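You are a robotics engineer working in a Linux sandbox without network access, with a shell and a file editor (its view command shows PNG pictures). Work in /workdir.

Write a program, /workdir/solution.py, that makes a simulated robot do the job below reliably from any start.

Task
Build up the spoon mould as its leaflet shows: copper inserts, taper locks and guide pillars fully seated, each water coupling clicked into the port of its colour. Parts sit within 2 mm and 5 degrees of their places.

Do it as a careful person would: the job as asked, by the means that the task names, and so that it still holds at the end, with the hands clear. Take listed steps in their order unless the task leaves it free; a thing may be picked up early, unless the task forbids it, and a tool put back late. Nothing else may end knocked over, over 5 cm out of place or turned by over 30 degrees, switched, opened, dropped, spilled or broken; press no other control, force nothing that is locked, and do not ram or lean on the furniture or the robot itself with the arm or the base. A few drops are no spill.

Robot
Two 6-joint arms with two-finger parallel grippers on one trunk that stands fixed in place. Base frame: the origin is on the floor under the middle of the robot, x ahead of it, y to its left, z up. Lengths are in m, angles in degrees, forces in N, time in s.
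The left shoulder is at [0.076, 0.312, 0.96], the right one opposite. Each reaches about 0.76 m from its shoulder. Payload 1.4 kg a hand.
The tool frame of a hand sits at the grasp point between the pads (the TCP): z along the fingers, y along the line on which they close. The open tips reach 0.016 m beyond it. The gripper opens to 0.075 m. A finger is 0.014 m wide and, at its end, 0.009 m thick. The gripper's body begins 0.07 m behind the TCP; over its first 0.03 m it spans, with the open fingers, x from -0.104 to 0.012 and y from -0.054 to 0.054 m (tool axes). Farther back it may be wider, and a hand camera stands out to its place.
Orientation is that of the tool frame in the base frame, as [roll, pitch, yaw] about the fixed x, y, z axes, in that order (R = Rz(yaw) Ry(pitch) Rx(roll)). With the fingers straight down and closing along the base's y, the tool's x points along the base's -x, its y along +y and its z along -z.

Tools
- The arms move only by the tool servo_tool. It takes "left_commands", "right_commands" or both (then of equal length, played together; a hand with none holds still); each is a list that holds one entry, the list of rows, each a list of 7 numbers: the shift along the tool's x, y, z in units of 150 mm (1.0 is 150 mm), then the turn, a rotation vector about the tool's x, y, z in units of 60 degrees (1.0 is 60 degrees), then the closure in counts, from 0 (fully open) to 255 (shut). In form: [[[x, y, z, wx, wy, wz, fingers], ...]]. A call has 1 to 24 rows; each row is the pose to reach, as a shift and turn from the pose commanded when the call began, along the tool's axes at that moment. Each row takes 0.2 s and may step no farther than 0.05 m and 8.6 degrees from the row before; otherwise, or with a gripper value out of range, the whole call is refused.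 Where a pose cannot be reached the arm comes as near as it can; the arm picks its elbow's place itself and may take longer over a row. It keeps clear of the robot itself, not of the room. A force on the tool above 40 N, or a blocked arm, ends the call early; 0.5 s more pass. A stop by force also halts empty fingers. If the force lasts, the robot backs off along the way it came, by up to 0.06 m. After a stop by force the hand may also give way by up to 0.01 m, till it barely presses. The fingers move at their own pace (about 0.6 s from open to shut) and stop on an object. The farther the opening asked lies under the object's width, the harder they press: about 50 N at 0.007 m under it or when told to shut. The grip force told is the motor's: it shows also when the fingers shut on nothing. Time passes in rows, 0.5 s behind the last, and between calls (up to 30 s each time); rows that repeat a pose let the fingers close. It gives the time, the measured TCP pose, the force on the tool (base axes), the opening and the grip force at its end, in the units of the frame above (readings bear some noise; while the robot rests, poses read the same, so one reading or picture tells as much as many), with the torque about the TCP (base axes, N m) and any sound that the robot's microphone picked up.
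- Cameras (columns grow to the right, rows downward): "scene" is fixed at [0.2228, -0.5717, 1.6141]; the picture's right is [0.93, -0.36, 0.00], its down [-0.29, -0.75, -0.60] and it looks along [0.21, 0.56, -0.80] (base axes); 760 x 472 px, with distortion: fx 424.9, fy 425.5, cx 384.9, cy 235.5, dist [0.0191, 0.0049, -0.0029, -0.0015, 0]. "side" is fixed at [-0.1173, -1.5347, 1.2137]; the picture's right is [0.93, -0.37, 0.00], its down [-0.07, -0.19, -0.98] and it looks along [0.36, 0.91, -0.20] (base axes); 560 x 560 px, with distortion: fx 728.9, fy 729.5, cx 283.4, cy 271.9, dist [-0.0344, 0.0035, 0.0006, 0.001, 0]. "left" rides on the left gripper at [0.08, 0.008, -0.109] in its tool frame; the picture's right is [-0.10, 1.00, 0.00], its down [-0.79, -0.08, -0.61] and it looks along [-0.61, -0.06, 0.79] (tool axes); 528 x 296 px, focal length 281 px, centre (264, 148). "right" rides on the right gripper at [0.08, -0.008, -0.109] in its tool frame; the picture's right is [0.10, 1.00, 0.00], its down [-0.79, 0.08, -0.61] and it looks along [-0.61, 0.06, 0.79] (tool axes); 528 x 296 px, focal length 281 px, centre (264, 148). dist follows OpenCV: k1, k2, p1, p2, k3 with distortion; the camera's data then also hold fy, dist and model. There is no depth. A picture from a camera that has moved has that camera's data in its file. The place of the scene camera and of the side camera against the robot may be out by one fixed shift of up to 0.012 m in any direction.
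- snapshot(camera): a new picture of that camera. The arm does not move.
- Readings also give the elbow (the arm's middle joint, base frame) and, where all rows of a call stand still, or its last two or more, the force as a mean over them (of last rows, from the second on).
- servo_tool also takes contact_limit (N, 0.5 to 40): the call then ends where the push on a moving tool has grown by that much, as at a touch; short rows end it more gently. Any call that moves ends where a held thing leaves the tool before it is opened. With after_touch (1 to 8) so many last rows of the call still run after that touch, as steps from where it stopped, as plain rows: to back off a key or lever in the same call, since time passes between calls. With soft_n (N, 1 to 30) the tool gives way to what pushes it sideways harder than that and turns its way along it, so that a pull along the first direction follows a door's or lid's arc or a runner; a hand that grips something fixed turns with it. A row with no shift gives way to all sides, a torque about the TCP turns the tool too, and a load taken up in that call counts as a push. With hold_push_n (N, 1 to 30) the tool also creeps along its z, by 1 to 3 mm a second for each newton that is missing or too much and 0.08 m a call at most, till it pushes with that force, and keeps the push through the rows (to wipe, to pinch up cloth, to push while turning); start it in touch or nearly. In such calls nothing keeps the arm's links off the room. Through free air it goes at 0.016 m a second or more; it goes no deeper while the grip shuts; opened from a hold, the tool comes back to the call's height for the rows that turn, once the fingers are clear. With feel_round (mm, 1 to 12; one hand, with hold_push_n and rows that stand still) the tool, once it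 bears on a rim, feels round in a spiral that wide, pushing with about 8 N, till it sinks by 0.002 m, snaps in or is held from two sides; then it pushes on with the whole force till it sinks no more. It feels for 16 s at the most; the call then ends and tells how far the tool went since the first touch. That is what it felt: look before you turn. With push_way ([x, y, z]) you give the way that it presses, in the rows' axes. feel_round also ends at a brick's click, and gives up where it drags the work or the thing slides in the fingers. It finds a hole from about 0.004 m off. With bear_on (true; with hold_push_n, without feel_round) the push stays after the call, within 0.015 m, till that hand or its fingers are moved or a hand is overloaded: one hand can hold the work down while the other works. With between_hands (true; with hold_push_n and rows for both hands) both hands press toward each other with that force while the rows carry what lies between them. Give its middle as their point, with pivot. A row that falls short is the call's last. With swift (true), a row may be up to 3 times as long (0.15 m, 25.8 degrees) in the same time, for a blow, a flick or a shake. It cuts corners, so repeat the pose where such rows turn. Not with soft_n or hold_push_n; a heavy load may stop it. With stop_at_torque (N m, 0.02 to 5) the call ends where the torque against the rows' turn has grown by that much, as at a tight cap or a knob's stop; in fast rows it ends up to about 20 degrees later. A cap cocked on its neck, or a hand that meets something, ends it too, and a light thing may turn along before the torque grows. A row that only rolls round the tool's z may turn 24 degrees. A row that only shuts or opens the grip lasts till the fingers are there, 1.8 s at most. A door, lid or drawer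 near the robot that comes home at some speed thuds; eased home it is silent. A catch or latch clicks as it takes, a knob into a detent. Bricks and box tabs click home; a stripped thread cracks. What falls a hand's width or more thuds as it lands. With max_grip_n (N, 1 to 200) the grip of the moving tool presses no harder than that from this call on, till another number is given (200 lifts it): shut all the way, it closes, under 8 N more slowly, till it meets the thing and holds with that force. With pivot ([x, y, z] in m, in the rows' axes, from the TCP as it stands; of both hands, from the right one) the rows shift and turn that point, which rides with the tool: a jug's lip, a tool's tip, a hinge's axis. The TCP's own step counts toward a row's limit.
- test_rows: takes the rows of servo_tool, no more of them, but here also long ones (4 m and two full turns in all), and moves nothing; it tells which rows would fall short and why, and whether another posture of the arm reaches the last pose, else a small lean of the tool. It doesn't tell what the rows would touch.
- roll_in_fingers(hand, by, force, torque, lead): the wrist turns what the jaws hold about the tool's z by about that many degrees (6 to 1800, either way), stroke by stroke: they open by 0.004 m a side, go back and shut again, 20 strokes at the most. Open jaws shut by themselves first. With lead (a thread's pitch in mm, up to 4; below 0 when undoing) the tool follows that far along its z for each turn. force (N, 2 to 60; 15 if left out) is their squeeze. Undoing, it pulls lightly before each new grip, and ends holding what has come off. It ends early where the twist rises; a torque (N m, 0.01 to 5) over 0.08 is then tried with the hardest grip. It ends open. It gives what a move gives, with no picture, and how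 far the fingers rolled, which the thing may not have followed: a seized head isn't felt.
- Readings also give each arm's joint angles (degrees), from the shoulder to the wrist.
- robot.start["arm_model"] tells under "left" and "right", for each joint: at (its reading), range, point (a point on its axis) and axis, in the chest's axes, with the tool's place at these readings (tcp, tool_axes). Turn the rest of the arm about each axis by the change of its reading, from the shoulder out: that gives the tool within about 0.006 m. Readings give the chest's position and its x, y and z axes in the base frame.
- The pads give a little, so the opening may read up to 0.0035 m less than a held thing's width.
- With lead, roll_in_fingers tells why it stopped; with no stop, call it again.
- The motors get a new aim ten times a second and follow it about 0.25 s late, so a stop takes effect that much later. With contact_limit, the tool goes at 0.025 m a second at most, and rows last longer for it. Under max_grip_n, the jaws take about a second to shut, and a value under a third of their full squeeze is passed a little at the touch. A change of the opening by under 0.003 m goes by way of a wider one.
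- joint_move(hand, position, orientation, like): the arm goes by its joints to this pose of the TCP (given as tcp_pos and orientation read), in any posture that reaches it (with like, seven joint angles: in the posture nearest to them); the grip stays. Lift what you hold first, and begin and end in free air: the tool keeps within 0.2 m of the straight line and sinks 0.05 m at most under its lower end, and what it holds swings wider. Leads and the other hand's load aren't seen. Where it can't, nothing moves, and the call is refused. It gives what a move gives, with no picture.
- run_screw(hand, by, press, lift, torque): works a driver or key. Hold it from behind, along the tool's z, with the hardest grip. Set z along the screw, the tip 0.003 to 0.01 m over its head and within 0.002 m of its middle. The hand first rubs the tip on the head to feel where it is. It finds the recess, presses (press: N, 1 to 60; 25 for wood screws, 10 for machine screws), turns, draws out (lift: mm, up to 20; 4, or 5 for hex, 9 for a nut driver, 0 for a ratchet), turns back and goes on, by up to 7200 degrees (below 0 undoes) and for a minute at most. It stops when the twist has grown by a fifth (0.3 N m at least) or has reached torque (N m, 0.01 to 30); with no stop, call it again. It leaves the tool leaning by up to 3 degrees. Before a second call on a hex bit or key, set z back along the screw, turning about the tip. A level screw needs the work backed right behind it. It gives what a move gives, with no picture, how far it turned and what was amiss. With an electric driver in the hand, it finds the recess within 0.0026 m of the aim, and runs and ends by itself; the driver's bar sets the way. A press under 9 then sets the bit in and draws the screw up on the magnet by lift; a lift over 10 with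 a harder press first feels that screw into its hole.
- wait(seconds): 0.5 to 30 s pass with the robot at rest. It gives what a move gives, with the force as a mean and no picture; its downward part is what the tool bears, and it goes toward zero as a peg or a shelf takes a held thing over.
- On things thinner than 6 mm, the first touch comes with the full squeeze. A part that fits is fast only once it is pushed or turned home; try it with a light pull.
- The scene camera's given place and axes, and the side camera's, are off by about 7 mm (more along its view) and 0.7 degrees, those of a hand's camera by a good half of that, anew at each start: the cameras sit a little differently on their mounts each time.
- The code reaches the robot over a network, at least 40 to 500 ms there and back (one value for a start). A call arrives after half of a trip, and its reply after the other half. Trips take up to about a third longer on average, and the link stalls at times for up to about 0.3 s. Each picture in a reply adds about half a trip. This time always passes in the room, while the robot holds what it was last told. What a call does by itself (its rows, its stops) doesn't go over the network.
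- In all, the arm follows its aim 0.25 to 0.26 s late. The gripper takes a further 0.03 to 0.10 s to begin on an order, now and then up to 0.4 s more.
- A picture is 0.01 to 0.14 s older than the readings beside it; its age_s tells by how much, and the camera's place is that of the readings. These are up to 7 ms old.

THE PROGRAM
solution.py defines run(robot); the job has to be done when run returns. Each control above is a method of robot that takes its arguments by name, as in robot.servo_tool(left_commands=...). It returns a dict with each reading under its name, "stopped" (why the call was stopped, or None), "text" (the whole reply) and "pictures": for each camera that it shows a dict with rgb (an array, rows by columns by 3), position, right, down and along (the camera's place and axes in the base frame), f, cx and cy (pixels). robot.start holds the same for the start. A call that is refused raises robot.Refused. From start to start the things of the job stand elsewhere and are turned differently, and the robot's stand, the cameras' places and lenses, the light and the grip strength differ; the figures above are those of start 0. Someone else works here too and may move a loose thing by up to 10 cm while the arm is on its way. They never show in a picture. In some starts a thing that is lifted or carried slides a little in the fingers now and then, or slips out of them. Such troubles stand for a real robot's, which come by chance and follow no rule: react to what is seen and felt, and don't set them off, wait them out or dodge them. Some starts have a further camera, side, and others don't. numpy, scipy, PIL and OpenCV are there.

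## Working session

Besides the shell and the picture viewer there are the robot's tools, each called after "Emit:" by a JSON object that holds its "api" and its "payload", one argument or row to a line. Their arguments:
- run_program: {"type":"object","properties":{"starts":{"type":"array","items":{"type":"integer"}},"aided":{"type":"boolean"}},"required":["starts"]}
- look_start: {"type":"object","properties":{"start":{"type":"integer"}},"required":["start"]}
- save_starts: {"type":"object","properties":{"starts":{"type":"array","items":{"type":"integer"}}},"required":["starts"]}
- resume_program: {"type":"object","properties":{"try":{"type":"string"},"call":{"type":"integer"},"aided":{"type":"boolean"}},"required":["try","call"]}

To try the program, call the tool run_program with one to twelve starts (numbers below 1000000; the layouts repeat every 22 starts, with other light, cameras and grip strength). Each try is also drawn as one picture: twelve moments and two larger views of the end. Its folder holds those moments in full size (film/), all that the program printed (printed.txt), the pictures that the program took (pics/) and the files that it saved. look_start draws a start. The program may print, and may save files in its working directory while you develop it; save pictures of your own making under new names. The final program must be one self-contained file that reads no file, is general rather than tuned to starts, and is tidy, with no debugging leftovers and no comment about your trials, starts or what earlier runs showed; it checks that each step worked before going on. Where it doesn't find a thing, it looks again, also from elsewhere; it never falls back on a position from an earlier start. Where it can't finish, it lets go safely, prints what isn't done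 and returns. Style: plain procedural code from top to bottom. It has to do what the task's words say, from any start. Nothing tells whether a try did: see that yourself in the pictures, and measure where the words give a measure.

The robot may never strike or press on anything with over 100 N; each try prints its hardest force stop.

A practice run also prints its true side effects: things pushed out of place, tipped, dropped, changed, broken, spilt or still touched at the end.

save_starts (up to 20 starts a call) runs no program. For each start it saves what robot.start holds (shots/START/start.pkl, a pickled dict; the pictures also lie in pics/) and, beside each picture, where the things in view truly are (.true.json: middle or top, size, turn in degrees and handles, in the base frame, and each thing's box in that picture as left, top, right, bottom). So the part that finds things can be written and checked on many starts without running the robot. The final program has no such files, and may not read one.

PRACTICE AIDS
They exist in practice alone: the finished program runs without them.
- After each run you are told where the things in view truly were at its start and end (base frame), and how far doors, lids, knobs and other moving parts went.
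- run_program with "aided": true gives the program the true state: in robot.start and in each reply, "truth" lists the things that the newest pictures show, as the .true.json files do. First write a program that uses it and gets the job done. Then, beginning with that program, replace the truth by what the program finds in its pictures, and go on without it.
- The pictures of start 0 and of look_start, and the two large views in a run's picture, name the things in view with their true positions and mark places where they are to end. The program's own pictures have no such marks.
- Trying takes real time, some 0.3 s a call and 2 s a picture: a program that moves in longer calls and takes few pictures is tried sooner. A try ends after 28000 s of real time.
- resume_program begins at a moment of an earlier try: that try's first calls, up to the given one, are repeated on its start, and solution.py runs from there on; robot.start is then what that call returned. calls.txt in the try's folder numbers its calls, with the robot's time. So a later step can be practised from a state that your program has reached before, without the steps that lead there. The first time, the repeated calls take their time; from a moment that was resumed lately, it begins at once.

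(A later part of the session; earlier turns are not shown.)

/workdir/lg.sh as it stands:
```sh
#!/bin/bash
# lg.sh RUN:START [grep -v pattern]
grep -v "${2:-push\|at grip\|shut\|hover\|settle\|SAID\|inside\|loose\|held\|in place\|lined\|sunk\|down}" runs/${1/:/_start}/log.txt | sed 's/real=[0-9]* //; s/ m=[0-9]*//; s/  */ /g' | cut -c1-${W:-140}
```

Emit:
{"api": "run_program", "payload": {
  "starts": [220,221,222,223,224,225,226,227,228]
}}

```text
start 220: the program ran to its end; ended at 847 s after 407 calls; force stops 0; side effects: none; picture: runs/037_start220/film.png
truly, at the start (base frame, m): cavity insert middle [0.721, 0.311, 0.752], turned 8.0 degrees; cavity insert middle [0.422, 0.098, 0.752], turned 101.0 degrees; cavity insert middle [0.421, -0.011, 0.752], turned 151.0 degrees; cavity insert middle [0.51, -0.257, 0.752], turned 62.0 degrees; guide pillar middle [0.379, -0.101, 0.778], turned -5.0 degrees; guide pillar middle [0.416, -0.16, 0.778], turned -19.0 degrees; guide pillar middle [0.45, -0.098, 0.778], turned -113.0 degrees; thick guide pillar middle [0.633, -0.253, 0.778], turned 47.0 degrees; taper lock middle [0.506, 0.264, 0.757], turned 145.0 degrees; taper lock middle [0.424, 0.268, 0.757], turned 79.0 degrees; blue water coupling middle [0.476, 0.203, 0.763], turned -105.0 degrees; red water coupling middle [0.657, 0.236, 0.763], turned -169.0 degrees; blue hose plug middle [0.396, -0.388, 0.747], turned 180.0 degrees; yellow hose plug middle [0.436, -0.388, 0.747], turned 180.0 degrees; blue hose plug middle [0.476, -0.388, 0.747], turned 180.0 degrees; yellow hose plug middle [0.516, -0.388, 0.747], turned 180.0 degrees
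truly, at the end (base frame, m): cavity insert middle [0.544, 0.003, 0.779], turned -90.0 degrees; cavity insert middle [0.606, 0.097, 0.779], turned 90.0 degrees; cavity insert middle [0.606, 0.003, 0.779], turned -90.0 degrees; cavity insert middle [0.544, 0.097, 0.779], turned 90.0 degrees; guide pillar middle [0.641, 0.152, 0.792], turned -5.0 degrees; guide pillar middle [0.509, 0.152, 0.792], turned -78.0 degrees; guide pillar middle [0.641, -0.052, 0.792], turned -83.0 degrees; thick guide pillar middle [0.509, -0.052, 0.792], turned 61.0 degrees; taper lock middle [0.503, 0.05, 0.786], turned 115.0 degrees; taper lock middle [0.647, 0.05, 0.786], turned 139.0 degrees; blue water coupling middle [0.551, 0.198, 0.783], turned 134.0 degrees; red water coupling middle [0.599, 0.198, 0.783], turned 146.0 degrees; blue hose plug middle [0.396, -0.388, 0.747], turned 180.0 degrees; yellow hose plug middle [0.436, -0.388, 0.747], turned 180.0 degrees; blue hose plug middle [0.476, -0.388, 0.747], turned 180.0 degrees; yellow hose plug middle [0.516, -0.388, 0.747], turned 180.0 degrees

The mould is built up.
END [t=846 real=1145 cpu=132 m=487 v=72]

start 221: the program ran to its end; ended at 1003 s after 548 calls; force stops 0; side effects: none; picture: runs/037_start221/film.png
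truly, at the start (base frame, m): cavity insert middle [0.331, 0.075, 0.752], turned -86.0 degrees; cavity insert middle [0.391, 0.099, 0.752], turned -87.0 degrees; cavity insert middle [0.345, -0.042, 0.752], turned -44.0 degrees; cavity insert middle [0.376, -0.304, 0.752], turned -140.0 degrees; guide pillar middle [0.64, -0.122, 0.778], turned -7.0 degrees; guide pillar middle [0.628, -0.063, 0.778], turned 83.0 degrees; guide pillar middle [0.653, -0.207, 0.778], turned -100.0 degrees; thick guide pillar middle [0.482, -0.336, 0.778], turned -18.0 degrees; taper lock middle [0.661, 0.275, 0.757], turned -157.0 degrees; taper lock middle [0.357, 0.167, 0.757], turned -21.0 degrees; blue water coupling middle [0.438, 0.233, 0.763], turned -129.0 degrees; red water coupling middle [0.383, 0.25, 0.763], turned -161.0 degrees; blue hose plug middle [0.346, -0.438, 0.747], turned 180.0 degrees; yellow hose plug middle [0.386, -0.438, 0.747], turned 180.0 degrees; blue hose plug middle [0.426, -0.438, 0.747], turned 180.0 degrees; yellow hose plug middle [0.466, -0.438, 0.747], turned 180.0 degrees
truly, at the end (base frame, m): cavity insert middle [0.556, 0.047, 0.779], turned 90.0 degrees; cavity insert middle [0.494, -0.047, 0.779], turned -90.0 degrees; cavity insert middle [0.494, 0.047, 0.779], turned 90.0 degrees; cavity insert middle [0.556, -0.047, 0.779], turned -90.0 degrees; guide pillar middle [0.591, -0.102, 0.792], turned -66.0 degrees; guide pillar middle [0.459, 0.102, 0.792], turned -172.0 degrees; guide pillar middle [0.591, 0.102, 0.792], turned -70.0 degrees; thick guide pillar middle [0.459, -0.102, 0.792], turned -5.0 degrees; taper lock middle [0.453, 0.0, 0.786], turned -171.0 degrees; taper lock middle [0.597, 0.0, 0.786], turned -81.0 degrees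; blue water coupling middle [0.501, 0.148, 0.783], turned 141.0 degrees; red water coupling middle [0.549, 0.148, 0.783], turned -56.0 degrees; blue hose plug middle [0.346, -0.438, 0.747], turned 180.0 degrees; yellow hose plug middle [0.386, -0.438, 0.747], turned 180.0 degrees; blue hose plug middle [0.426, -0.438, 0.747], turned 180.0 degrees; yellow hose plug middle [0.466, -0.438, 0.747], turned 180.0 degrees
the held thing left th
The mould is built up.
END [t=1003 real=1340 cpu=209 m=520 v=90]

start 222: the program ran to its end; ended at 1032 s after 522 calls; force stops 0; side effects: none; picture: runs/037_start222/film.png
truly, at the start (base frame, m): cavity insert middle [0.369, 0.223, 0.752], turned -66.0 degrees; cavity insert middle [0.628, 0.189, 0.752], turned 168.0 degrees; cavity insert middle [0.351, -0.049, 0.752], turned 179.0 degrees; cavity insert middle [0.417, -0.161, 0.752], turned 138.0 degrees; guide pillar middle [0.391, -0.274, 0.778], turned -171.0 degrees; guide pillar middle [0.507, -0.178, 0.778], turned -108.0 degrees; guide pillar middle [0.63, -0.007, 0.778], turned 101.0 degrees; thick guide pillar middle [0.495, -0.321, 0.778], turned -66.0 degrees; taper lock middle [0.389, 0.136, 0.757], turned 94.0 degrees; taper lock middle [0.337, 0.05, 0.757], turned -130.0 degrees; blue water coupling middle [0.479, 0.282, 0.763], turned -163.0 degrees; red water coupling middle [0.441, 0.228, 0.763], turned -5.0 degrees; blue hose plug middle [0.346, -0.438, 0.747], turned 180.0 degrees; yellow hose plug middle [0.386, -0.438, 0.747], turned 180.0 degrees; blue hose plug middle [0.426, -0.438, 0.747], turned 180.0 degrees; yellow hose plug middle [0.466, -0.438, 0.747], turned 180.0 degrees
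truly, at the end (base frame, m): cavity insert middle [0.556, -0.047, 0.779], turned -90.0 degrees; cavity insert middle [0.494, 0.047, 0.779], turned 90.0 degrees; cavity insert middle [0.556, 0.047, 0.779], turned 90.0 degrees; cavity insert middle [0.494, -0.047, 0.779], turned -90.0 degrees; guide pillar middle [0.591, 0.102, 0.792], turned 174.0 degrees; guide pillar middle [0.591, -0.102, 0.792], turned -153.0 degrees; guide pillar middle [0.459, 0.102, 0.792], turned 12.0 degrees; thick guide pillar middle [0.459, -0.102, 0.792], turned -36.0 degrees; taper lock middle [0.597, 0.0, 0.786], turned 170.0 degrees; taper lock middle [0.453, 0.0, 0.786], turned -10.0 degrees; blue water coupling middle [0.501, 0.148, 0.783], turned -179.0 degrees; red water coupling middle [0.549, 0.148, 0.783], turned 175.0 degrees; blue hose plug middle [0.346, -0.438, 0.747], turned 180.0 degrees; yellow hose plug middle [0.386, -0.438, 0.747], turned 180.0 degrees; blue hose plug middle [0.426, -0.438, 0.747], turned 180.0 degrees; yellow hose plug middle [0.466, -0.438, 0.747], turned 180.0 degrees
the fingers did not ge
The mould is built up.
END [t=1032 real=1304 cpu=149 m=488 v=76]

start 223: the program ran to its end; ended at 800 s after 446 calls; force stops 0; side effects: none; picture: runs/037_start223/film.png
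truly, at the start (base frame, m): cavity insert middle [0.413, 0.17, 0.752], turned 13.0 degrees; cavity insert middle [0.408, 0.016, 0.752], turned 137.0 degrees; cavity insert middle [0.401, -0.076, 0.752], turned 49.0 degrees; cavity insert middle [0.474, -0.302, 0.752], turned 136.0 degrees; guide pillar middle [0.431, -0.146, 0.778], turned 35.0 degrees; guide pillar middle [0.584, -0.317, 0.778], turned 70.0 degrees; guide pillar middle [0.69, 0.036, 0.778], turned -55.0 degrees; thick guide pillar middle [0.673, -0.173, 0.778], turned -85.0 degrees; taper lock middle [0.382, 0.25, 0.757], turned -43.0 degrees; taper lock middle [0.544, 0.277, 0.757], turned -113.0 degrees; blue water coupling middle [0.748, 0.255, 0.763], turned 130.0 degrees; red water coupling middle [0.543, 0.224, 0.763], turned -155.0 degrees; blue hose plug middle [0.396, -0.438, 0.747], turned 180.0 degrees; yellow hose plug middle [0.436, -0.438, 0.747], turned 180.0 degrees; blue hose plug middle [0.476, -0.438, 0.747], turned 180.0 degrees; yellow hose plug middle [0.516, -0.438, 0.747], turned 180.0 degrees
truly, at the end (base frame, m): cavity insert middle [0.606, -0.047, 0.779], turned -90.0 degrees; cavity insert middle [0.606, 0.047, 0.779], turned 90.0 degrees; cavity insert middle [0.544, 0.047, 0.779], turned 90.0 degrees; cavity insert middle [0.544, -0.047, 0.779], turned -90.0 degrees; guide pillar middle [0.641, 0.102, 0.792], turned 109.0 degrees; guide pillar middle [0.641, -0.102, 0.792], turned 128.0 degrees; guide pillar middle [0.509, 0.102, 0.792], turned -117.0 degrees; thick guide pillar middle [0.509, -0.102, 0.792], turned -159.0 degrees; taper lock middle [0.647, 0.0, 0.786], turned -74.0 degrees; taper lock middle [0.503, 0.0, 0.786], turned -114.0 degrees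; blue water coupling middle [0.551, 0.148, 0.783], turned 55.0 degrees; red water coupling middle [0.599, 0.148, 0.783], turned 144.0 degrees; blue hose plug middle [0.396, -0.438, 0.747], turned 180.0 degrees; yellow hose plug middle [0.436, -0.438, 0.747], turned 180.0 degrees; blue hose plug middle [0.476, -0.438, 0.747], turned 180.0 degrees; yellow hose plug middle [0.516, -0.438, 0.747], turned 180.0 degrees

The mould is built up.
END [t=800 real=1145 cpu=139 m=483 v=72]

start 224: the program ran to its end; ended at 826 s after 448 calls; force stops 0; side effects: none; picture: runs/037_start224/film.png
truly, at the start (base frame, m): cavity insert middle [0.403, 0.105, 0.752], turned -15.0 degrees; cavity insert middle [0.501, 0.299, 0.752], turned -92.0 degrees; cavity insert middle [0.428, -0.025, 0.752], turned -14.0 degrees; cavity insert middle [0.528, -0.265, 0.752], turned 102.0 degrees; guide pillar middle [0.398, -0.224, 0.778], turned 177.0 degrees; guide pillar middle [0.473, 0.111, 0.778], turned 67.0 degrees; guide pillar middle [0.602, -0.111, 0.778], turned -74.0 degrees; thick guide pillar middle [0.394, -0.103, 0.778], turned 51.0 degrees; taper lock middle [0.4, 0.177, 0.757], turned -97.0 degrees; taper lock middle [0.58, 0.331, 0.757], turned -127.0 degrees; blue water coupling middle [0.416, 0.241, 0.763], turned 103.0 degrees; red water coupling middle [0.679, 0.157, 0.763], turned -163.0 degrees; blue hose plug middle [0.396, -0.388, 0.747], turned 180.0 degrees; yellow hose plug middle [0.436, -0.388, 0.747], turned 180.0 degrees
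truly, at the end (base frame, m): cavity insert middle [0.544, 0.097, 0.779], turned 90.0 degrees; cavity insert middle [0.606, 0.003, 0.779], turned -90.0 degrees; cavity insert middle [0.606, 0.097, 0.779], turned 90.0 degrees; cavity insert middle [0.544, 0.003, 0.779], turned -90.0 degrees; guide pillar middle [0.641, 0.152, 0.792], turned -138.0 degrees; guide pillar middle [0.509, 0.152, 0.792], turned -23.0 degrees; guide pillar middle [0.641, -0.052, 0.792], turned -44.0 degrees; thick guide pillar middle [0.509, -0.052, 0.792], turned 51.0 degrees; taper lock middle [0.647, 0.05, 0.786], turned -112.0 degrees; taper lock middle [0.503, 0.05, 0.786], turned 143.0 degrees; blue water coupling middle [0.551, 0.198, 0.783], turned -168.0 degrees; red water coupling middle [0.599, 0.198, 0.783], turned 121.0 degrees; blue hose plug middle [0.396, -0.388, 0.747], turned 180.0 degrees; yellow hose plug middle [0.436, -0.388, 0.747], turned 180.0 degrees; blue hose plug middle [0.476, -0.388, 0.747], turned 180.0 degrees; yellow hose plug middle [0.516, -0.388, 0.747], turned 180.0 degrees

The mould is built up.
END [t=826 real=1156 cpu=150 m=483 v=78]

start 225: the program ran to its end; ended at 1047 s after 521 calls; force stops 0; side effects: none; picture: runs/037_start225/film.png
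truly, at the start (base frame, m): cavity insert middle [0.64, 0.09, 0.752], turned -80.0 degrees; cavity insert middle [0.347, 0.11, 0.752], turned -56.0 degrees; cavity insert middle [0.387, -0.141, 0.752], turned 132.0 degrees; cavity insert middle [0.359, -0.003, 0.752], turned 36.0 degrees; guide pillar middle [0.648, 0.008, 0.778], turned 109.0 degrees; guide pillar middle [0.594, -0.06, 0.778], turned -4.0 degrees; guide pillar middle [0.501, -0.228, 0.778], turned 82.0 degrees; thick guide pillar middle [0.648, -0.195, 0.778], turned -140.0 degrees; taper lock middle [0.422, 0.368, 0.757], turned 23.0 degrees; taper lock middle [0.335, 0.204, 0.757], turned -65.0 degrees; blue water coupling middle [0.386, 0.289, 0.763], turned 117.0 degrees; red water coupling middle [0.488, 0.316, 0.763], turned -70.0 degrees; blue hose plug middle [0.346, -0.338, 0.747], turned 180.0 degrees; yellow hose plug middle [0.386, -0.338, 0.747], turned 180.0 degrees; blue hose plug middle [0.426, -0.338, 0.747], turned 180.0 degrees; yellow hose plug middle [0.466, -0.338, 0.747], turned 180.0 degrees
truly, at the end (base frame, m): cavity insert middle [0.494, 0.053, 0.779], turned -91.0 degrees; cavity insert middle [0.556, 0.147, 0.779], turned 90.0 degrees; cavity insert middle [0.494, 0.147, 0.779], turned 90.0 degrees; cavity insert middle [0.556, 0.053, 0.779], turned -90.0 degrees; guide pillar middle [0.459, 0.202, 0.792], turned 64.0 degrees; guide pillar middle [0.591, 0.202, 0.792], turned -64.0 degrees; guide pillar middle [0.591, -0.002, 0.792], turned 51.0 degrees; thick guide pillar middle [0.459, -0.002, 0.792], turned -141.0 degrees; taper lock middle [0.453, 0.1, 0.786], turned 98.0 degrees; taper lock middle [0.597, 0.1, 0.786], turned -34.0 degrees; blue water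 coupling middle [0.501, 0.248, 0.783], turned -139.0 degrees; red water coupling middle [0.549, 0.248, 0.783], turned -71.0 degrees; blue hose plug middle [0.346, -0.338, 0.747], turned 180.0 degrees; yellow hose plug middle [0.386, -0.338, 0.747], turned 180.0 degrees; blue hose plug middle [0.426, -0.338, 0.747], turned 180.0 degrees; yellow hose plug middle [0.466, -0.338, 0.747], turned 180.0 degrees

The mould is built up.
END [t=1047 real=1393 cpu=208 m=481 v=85]

start 226: the program ran to its end; ended at 1807 s after 792 calls; force stops 1, the hardest at 40 N; side effects: none; picture: runs/037_start226/film.png
truly, at the start (base frame, m): cavity insert middle [0.44, 0.235, 0.752], turned -28.0 degrees; cavity insert middle [0.349, 0.103, 0.752], turned 149.0 degrees; cavity insert middle [0.422, -0.086, 0.752], turned 34.0 degrees; cavity insert middle [0.424, -0.261, 0.752], turned 152.0 degrees; guide pillar middle [0.69, -0.29, 0.778], turned 180.0 degrees; guide pillar middle [0.697, -0.245, 0.778], turned 47.0 degrees; guide pillar middle [0.469, -0.177, 0.778], turned -126.0 degrees; thick guide pillar middle [0.617, -0.287, 0.778], turned 73.0 degrees; taper lock middle [0.696, 0.203, 0.757], turned 7.0 degrees; taper lock middle [0.512, 0.269, 0.757], turned 162.0 degrees; blue water coupling middle [0.559, 0.226, 0.763], turned 165.0 degrees; red water coupling middle [0.699, 0.268, 0.763], turned 47.0 degrees; blue hose plug middle [0.396, -0.438, 0.747], turned 180.0 degrees; yellow hose plug middle [0.436, -0.438, 0.747], turned 180.0 degrees; blue hose plug middle [0.476, -0.438, 0.747], turned 180.0 degrees; yellow hose plug middle [0.516, -0.438, 0.747], turned 180.0 degrees
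truly, at the end (base frame, m): cavity insert middle [0.606, -0.047, 0.779], turned -90.0 degrees; cavity insert middle [0.544, 0.047, 0.779], turned 90.0 degrees; cavity insert middle [0.606, 0.047, 0.779], turned 90.0 degrees; cavity insert middle [0.544, -0.047, 0.779], turned -90.0 degrees; guide pillar middle [0.641, -0.102, 0.792], turned 180.0 degrees; guide pillar middle [0.509, 0.102, 0.792], turned 38.0 degrees; guide pillar middle [0.641, 0.102, 0.792], turned -96.0 degrees; thick guide pillar middle [0.509, -0.102, 0.792], turned -152.0 degrees; taper lock middle [0.503, 0.0, 0.786], turned 21.0 degrees; taper lock middle [0.647, 0.0, 0.786], turned 127.0 degrees; blue water coupling middle [0.551, 0.148, 0.783], turned 106.0 degrees; red water coupling middle [0.599, 0.148, 0.783], turned -42.0 degrees; blue hose plug middle [0.396, -0.438, 0.747], turned 180.0 degrees; yellow hose plug middle [0.436, -0.438, 0.747], turned 180.0 degrees; blue hose plug middle [0.476, -0.438, 0.747], turned 180.0 degrees; yellow hose plug middle [0.516, -0.438, 0.747], turned 180.0 degrees
the held thing left th / the fingers did not ge / the force on the tool  / the fingers did not ge / the fingers did not ge / the fingers did not cl / the fingers did not ge / the held thing left th
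The mould is built up.
END [t=1807 real=2094 cpu=373 m=503 v=102]

start 227: the program ran to its end; ended at 803 s after 436 calls; force stops 0; side effects: none; picture: runs/037_start227/film.png
truly, at the start (base frame, m): cavity insert middle [0.416, 0.199, 0.752], turned -167.0 degrees; cavity insert middle [0.364, 0.003, 0.752], turned -116.0 degrees; cavity insert middle [0.349, 0.107, 0.752], turned 70.0 degrees; cavity insert middle [0.355, -0.125, 0.752], turned -54.0 degrees; guide pillar middle [0.628, -0.005, 0.778], turned -119.0 degrees; guide pillar middle [0.365, -0.211, 0.778], turned -111.0 degrees; guide pillar middle [0.389, -0.038, 0.75], turned -95.0 degrees; thick guide pillar middle [0.742, -0.27, 0.778], turned -59.0 degrees; taper lock middle [0.37, 0.261, 0.757], turned -142.0 degrees; taper lock middle [0.552, 0.288, 0.757], turned 35.0 degrees; blue water coupling middle [0.548, 0.197, 0.755], turned 143.0 degrees; red water coupling middle [0.631, 0.195, 0.763], turned 0.0 degrees; blue hose plug middle [0.346, -0.438, 0.747], turned 180.0 degrees; yellow hose plug middle [0.386, -0.438, 0.747], turned 180.0 degrees
truly, at the end (base frame, m): cavity insert middle [0.556, 0.047, 0.779], turned 90.0 degrees; cavity insert middle [0.556, -0.047, 0.779], turned -90.0 degrees; cavity insert middle [0.494, 0.047, 0.779], turned 90.0 degrees; cavity insert middle [0.494, -0.047, 0.779], turned -90.0 degrees; guide pillar middle [0.591, -0.102, 0.792], turned -104.0 degrees; guide pillar middle [0.591, 0.102, 0.792], turned -96.0 degrees; guide pillar middle [0.459, 0.102, 0.792], turned 33.0 degrees; thick guide pillar middle [0.459, -0.102, 0.792], turned -104.0 degrees; taper lock middle [0.597, 0.0, 0.786], turned 157.0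 degrees; taper lock middle [0.453, 0.0, 0.786], turned -10.0 degrees; blue water coupling middle [0.501, 0.148, 0.783], turned -57.0 degrees; red water coupling middle [0.549, 0.148, 0.783], turned -61.0 degrees; blue hose plug middle [0.346, -0.438, 0.747], turned 180.0 degrees; yellow hose plug middle [0.386, -0.438, 0.747], turned 180.0 degrees; blue hose plug middle [0.426, -0.438, 0.747], turned 180.0 degrees; yellow hose plug middle [0.466, -0.438, 0.747], turned 180.0 degrees

The mould is built up.
END [t=803 real=1278 cpu=218 m=482 v=80]

start 228: the program ran to its end; ended at 861 s after 427 calls; force stops 0; side effects: none; picture: runs/037_start228/film.png
truly, at the start (base frame, m): cavity insert middle [0.418, 0.248, 0.752], turned 154.0 degrees; cavity insert middle [0.404, 0.039, 0.752], turned 170.0 degrees; cavity insert middle [0.534, -0.249, 0.752], turned 76.0 degrees; cavity insert middle [0.402, -0.035, 0.752], turned -142.0 degrees; guide pillar middle [0.429, -0.242, 0.778], turned 178.0 degrees; guide pillar middle [0.686, -0.037, 0.778], turned 109.0 degrees; guide pillar middle [0.592, -0.232, 0.778], turned 178.0 degrees; thick guide pillar middle [0.729, -0.226, 0.778], turned 141.0 degrees; taper lock middle [0.411, 0.097, 0.757], turned -84.0 degrees; taper lock middle [0.528, 0.239, 0.757], turned 102.0 degrees; blue water coupling middle [0.471, 0.314, 0.763], turned -137.0 degrees; red water coupling middle [0.412, 0.187, 0.763], turned 81.0 degrees; blue hose plug middle [0.396, -0.388, 0.747], turned 180.0 degrees; yellow hose plug middle [0.436, -0.388, 0.747], turned 180.0 degrees; blue hose plug middle [0.476, -0.388, 0.747], turned 180.0 degrees; yellow hose plug middle [0.516, -0.388, 0.747], turned 180.0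 degrees
truly, at the end (base frame, m): cavity insert middle [0.606, 0.097, 0.779], turned 90.0 degrees; cavity insert middle [0.544, 0.097, 0.779], turned 90.0 degrees; cavity insert middle [0.544, 0.003, 0.779], turned -90.0 degrees; cavity insert middle [0.606, 0.003, 0.779], turned -90.0 degrees; guide pillar middle [0.641, 0.152, 0.792], turned 178.0 degrees; guide pillar middle [0.509, 0.152, 0.792], turned 111.0 degrees; guide pillar middle [0.641, -0.052, 0.792], turned -152.0 degrees; thick guide pillar middle [0.509, -0.052, 0.792], turned 97.0 degrees; taper lock middle [0.647, 0.05, 0.786], turned 6.0 degrees; taper lock middle [0.503, 0.05, 0.786], turned 11.0 degrees; blue water coupling middle [0.551, 0.198, 0.783], turned 12.0 degrees; red water coupling middle [0.599, 0.198, 0.783], turned -9.0 degrees; blue hose plug middle [0.396, -0.388, 0.747], turned 180.0 degrees; yellow hose plug middle [0.436, -0.388, 0.747], turned 180.0 degrees; blue hose plug middle [0.476, -0.388, 0.747], turned 180.0 degrees; yellow hose plug middle [0.516, -0.388, 0.747], turned 180.0 degrees

The mould is built up.
END [t=861 real=1200 cpu=145 m=483 v=76]
```

```bash
cd /workdir && ls runs/037_start226 && W=170 ./lg.sh 037:226 | sed -n 14,90p
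```

```text
S.pkl
S0.pkl
S1.pkl
calls.txt
film
film.png
log.txt
pics
printed.txt
solution.py
 stock red fallen=False merit 0.88 views 8 colour 0.94 at [124. 267.3 -17.4] lean 0 [0.88]
 claim red merit 0.88 at [124. 267.3 -17.4] lean 0 [0.88]
 stock blue fallen=False merit 0.82 views 7 colour 0.87 at [-16.2 225.7 -17.4] lean 0 [0.82]
 claim blue merit 0.82 at [-16.2 225.7 -17.4] lean 0 [0.82]
 stock pillar fallen=False merit 0.86 views 7 colour 0.78 at [-105.8 -176.1 -1.9] lean 0 [0.86, 0.46]
 claim pillar merit 0.86 at [-105.8 -176.1 -1.9] lean 0 [0.86, 0.46]
 stock thick fallen=False merit 0.83 views 5 colour 0.86 at [ 41.7 -285.7 -2. ] lean 0 [0.83, 0.57]
 claim thick merit 0.83 at [ 41.7 -285.7 -2. ] lean 0 [0.83, 0.57]
 stock pillar fallen=False merit 0.74 views 8 colour 0.95 at [ 122. -243.8 -2. ] lean 0 [0.74, 0.44]
 claim pillar merit 0.74 at [ 122. -243.8 -2. ] lean 0 [0.74, 0.44]
 stock pillar fallen=False merit 0.72 views 7 colour 0.93 at [ 113.9 -289.3 -1.6] lean 0 [0.72, 0.46]
 claim pillar merit 0.72 at [ 113.9 -289.3 -1.6] lean 0 [0.72, 0.46]
MOVE insert [-152.9 -86. ] -> [31. 47.] left 1.8 (0, (-90, 40.0, 24.3, 0), [0, 0], 0.0, 1.8) [t=123 cpu=68 v=17]
 stock insert fallen=False merit 0.79 views 1 colour 0.73 at [-178. 1.5 -27.9] lean 0 [0.79, 0.51]
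 stock insert fallen=True merit 0.79 views 1 colour 0.73 at [-177.9 1.5 -27.9] lean 1 [0.79, 0.65, 0.65, 0.5]
 examine insert merit 0.95 views 3 colour 0.87 at [-177.5 1.6 -28.4] lean 0 [0.88, 0.61]
 claim insert merit 0.95 at [-177.5 1.6 -28.4] lean 0 [0.88, 0.61]
MOVE insert [-177.5 1.6] -> [31. 47.] left 1.8 (0, (-90, 40.0, 24.3, 0), [0, 0], 0.0, 1.8) [t=191 cpu=88 v=22]
MOVE insert [-134.7 234.7] -> [ 31. -47.] right 2.3 (0, (90, 45.0, 24.3, 0), [0, 0], 0.4, 1.9) [t=251 cpu=92 v=25]
MOVE insert [-225.1 103.2] -> [-31. 47.] left 1.0 (0, (180, 35.0, 24.3, 0), [0, 0], 0.3, 0.7) [t=317 cpu=95 v=29]
MOVE insert [-151. -260.2] -> [-31. -47.] right 0.4 (0, (180, 30.0, 24.3, 0), [0, 0], 0.0, 0.4) [t=373 cpu=99 v=33]
MOVE lock [-62.6 267.9] -> [72. 0.] left 2.7 (0, (0, 50.0, 18.5, 0), [0, 0], 0.0, 2.7) [t=436 cpu=105 v=37]
MOVE lock [120.9 202.6] -> [-72. -0.] left 2.0 (0, (0, 45.0, 18.5, 0), [0, 0], 0.6, 1.5) [t=495 cpu=109 v=41]
MOVE red [124. 267.3] -> [ 24. 147.8] left 2.8 (0, (0, 45.0, 29, 0), [0, 0], 2.0, 0.8) [t=546 cpu=113 v=45]
 gap? blue [-16.1 225.7] [3 4] 0.82 45
 gap? blue [-16.1 225.7] [4 4] 0.89 44
 stock red fallen=False merit 0.57 views 2 colour 0.80 at [ 69.6 185.3 -17.3] lean 0 [0.57]
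 stock red fallen=True merit 0.79 views 2 colour 0.80 at [ 72.9 183.5 -29.3] lean 82 [0.79, 0.74]
 examine red merit 0.79 views 4 colour 0.89 at [ 72.4 183.3 -29.8] lean 92 [0.79, 0.78]
 claim red merit 0.79 at [ 72.4 183.3 -29.8] lean 92 [0.79, 0.78]
 ends v50 share 0.75 d 0.19 el 0 [[0.20999999344348907, 0.009999999776482582], [-0.05000000074505806, 0.44999998807907104]] -0.18
 ends v51 share 0.74 d 0.20 el -1 [[0.4300000071525574, -0.07999999821186066], [0.029999999329447746, 0.5]] -0.36
 ends v52 share 0.72 d 0.20 el -1 [[0.6899999976158142, -0.029999999329447746], [0.009999999776482582, 0.5]] -0.2
MOVE red [ 95.3 185.4] -> [-196. 152.8] left 77.3 (1, (0, -60.0, 23.5, 0), [48, 0], 64.8, 11.5) [t=662 cpu=145 v=53]
Trying again: the fingers did not get to the part
MOVE red [ 95.8 187.8] -> [-196. 152.8] left 62.9 (1, (0, -60.0, 23.5, 0), [36, 0], 49.4, 11.5) [t=756 cpu=164 v=54]
Trying again: the left arm was stopped: stopped in row 4 (left hand): the force on the tool passed its limit at 40 N (the readings are from after the stop); the commanded
MOVE red [ 95.1 188.2] -> [-196. 152.8] left 65.7 (1, (0, -60.0, 23.5, 0), [36, 0], 51.1, 11.5) [t=841 cpu=182 v=55]
Trying again: the fingers did not get to the part
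MOVE red [ 95.3 188.1] -> [-196. 152.8] left 70.1 (1, (0, -60.0, 23.5, 0), [36, 0], 54.5, 11.5) [t=918 cpu=199 v=56]
Trying again: the fingers did not get to the part
MOVE red [ 95.4 187.8] -> [-196. 152.8] left 75.2 (1, (0, -60.0, 23.5, 0), [36, 0], 58.7, 11.5) [t=1002 cpu=217 v=57]
Trying again: the fingers did not close on the part
MOVE red [ 94.5 187.8] -> [-196. 152.8] left 80.7 (1, (0, -60.0, 23.5, 0), [36, 0], 63.1, 11.5) [t=1082 cpu=234 v=58]
 gap? blue [-16.1 225.7] [4 4] 0.58 45
 gap? blue [-16.1 225.7] [3 4] 0.7 46
 stock red fallen=False merit 0.53 views 2 colour 0.80 at [ 91. 193.9 -17.3] lean 0 [0.53]
 stock red fallen=True merit 0.74 views 2 colour 0.80 at [ 93.2 193.3 -29.2] lean 80 [0.74, 0.74]
 examine red merit 0.77 views 4 colour 0.89 at [ 93.6 192.8 -30.6] lean 94 [0.77, 0.76]
 claim red merit 0.77 at [ 93.6 192.8 -30.6] lean 94 [0.77, 0.76]
 gap? blue [-16.1 225.7] [4 4] 0.73 48
 ends v63 share 0.73 d 0.22 el -2 [[0.3199999928474426, -0.09000000357627869], [-0.05999999865889549, 0.3799999952316284]] -0.09
 ends v64 share 0.70 d 0.19 el 0 [[0.05999999865889549, 0.07999999821186066], [0.5299999713897705, 0.5899999737739563]] -1.08
MOVE red [107.6 211. ] -> [-206.3 193.7] left 44.4 (1, (0, 80.0, 23.5, 0), [0, 0], 26.8, 11.5) [t=1168 cpu=272 v=65]
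Trying again: the fingers did not get to the part
MOVE red [108.4 210.2] -> [-196. 152.8] left 53.7 (1, (0, -60.0, 43, 0), [12, 0], 35.1, 11.5) [t=1208 cpu=290 v=66]
MOVE red [-191.4 148.5] -> [ 24. 147.8] left 10.3 (0, (0, 60.0, 29, 0), [0, 0], 2.2, 1.1) [t=1321 cpu=294 v=69]
MOVE blue [-16.1 225.7] -> [-24. 147.8] left 2.3 (0, (0, 20.0, 29, 0), [0, 0], 2.2, 0.1) [t=1391 cpu=298 v=72]
MOVE pillar [-105.8 -176.1] -> [ 66. 102.] left 0.5 (0, (0, 40.0, 45, 0), [0, 0], 0.0, 0.5) [t=1446 cpu=303 v=76]
MOVE pillar [ 113.9 -289.3] -> [ 66. -102.] right 0.6 (0, (0, 40.0, 45, 0), [0, 0], 0.1, 0.5) [t=1506 cpu=308 v=80]
MOVE pillar [ 122. -243.8] -> [-66. 102.] right 0.6 (0, (0, 40.0, 45, 0), [0, 0], 0.1, 0.5) [t=1558 cpu=313 v=84]
 stock pillar fallen=False merit 0.67 views 2 colour 0.80 at [ 127.2 -245.9 -2.1] lean 0 [0.67]
 stock pillar fallen=True merit 0.43 views 1 colour 0.73 at [ -21.2 -139.5 -14.1] lean 95 [0.43, 0.24]
 stock pillar fallen=True merit 0.43 views 2 colour 0.73 at [ -86.9 -108.5 -20.5] lean 90 [0.43, 0.0]
 examine pillar merit 0.80 views 4 colour 0.81 at [ 127.2 -246. -1.5] lean 0 [0.73]
 claim pillar merit 0.80 at [ 127.2 -246. -1.5] lean 0 [0.73]
MOVE pillar [ 127.2 -246. ] -> [-66. 102.] right 1.6 (0, (0, 45.0, 45, 0), [0, 0], 0.0, 0.6) [t=1635 cpu=350 v=89]
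MOVE thick [ 41.7 -285.7] -> [ -66. -102.] right 0.1 (0, (0, 25.0, 45, 0), [0, 0], 0.0, 0.1) [t=1708 cpu=356 v=93]
The mould is built up.
END [t=1807 cpu=373 v=102]
```

```bash
cd /workdir; cat runs/037_start226/printed.txt | head; ls runs | tail -3; ls runs/037_start226/film | head -20
```

```text
the held thing left th / the fingers did not ge / the force on the tool  / the fingers did not ge / the fingers did not ge / the fingers did not cl / the fingers did not ge / the held thing left th
The mould is built up.
END [t=1807 real=2094 cpu=373 m=503 v=102]

037_start226
037_start227
037_start228
00_0s.png
01_39s.png
02_96s.png
03_185s.png
04_273s.png
05_387s.png
06_600s.png
07_861s.png
08_1076s.png
09_1258s.png
10_1555s.png
11_1807s.png
```

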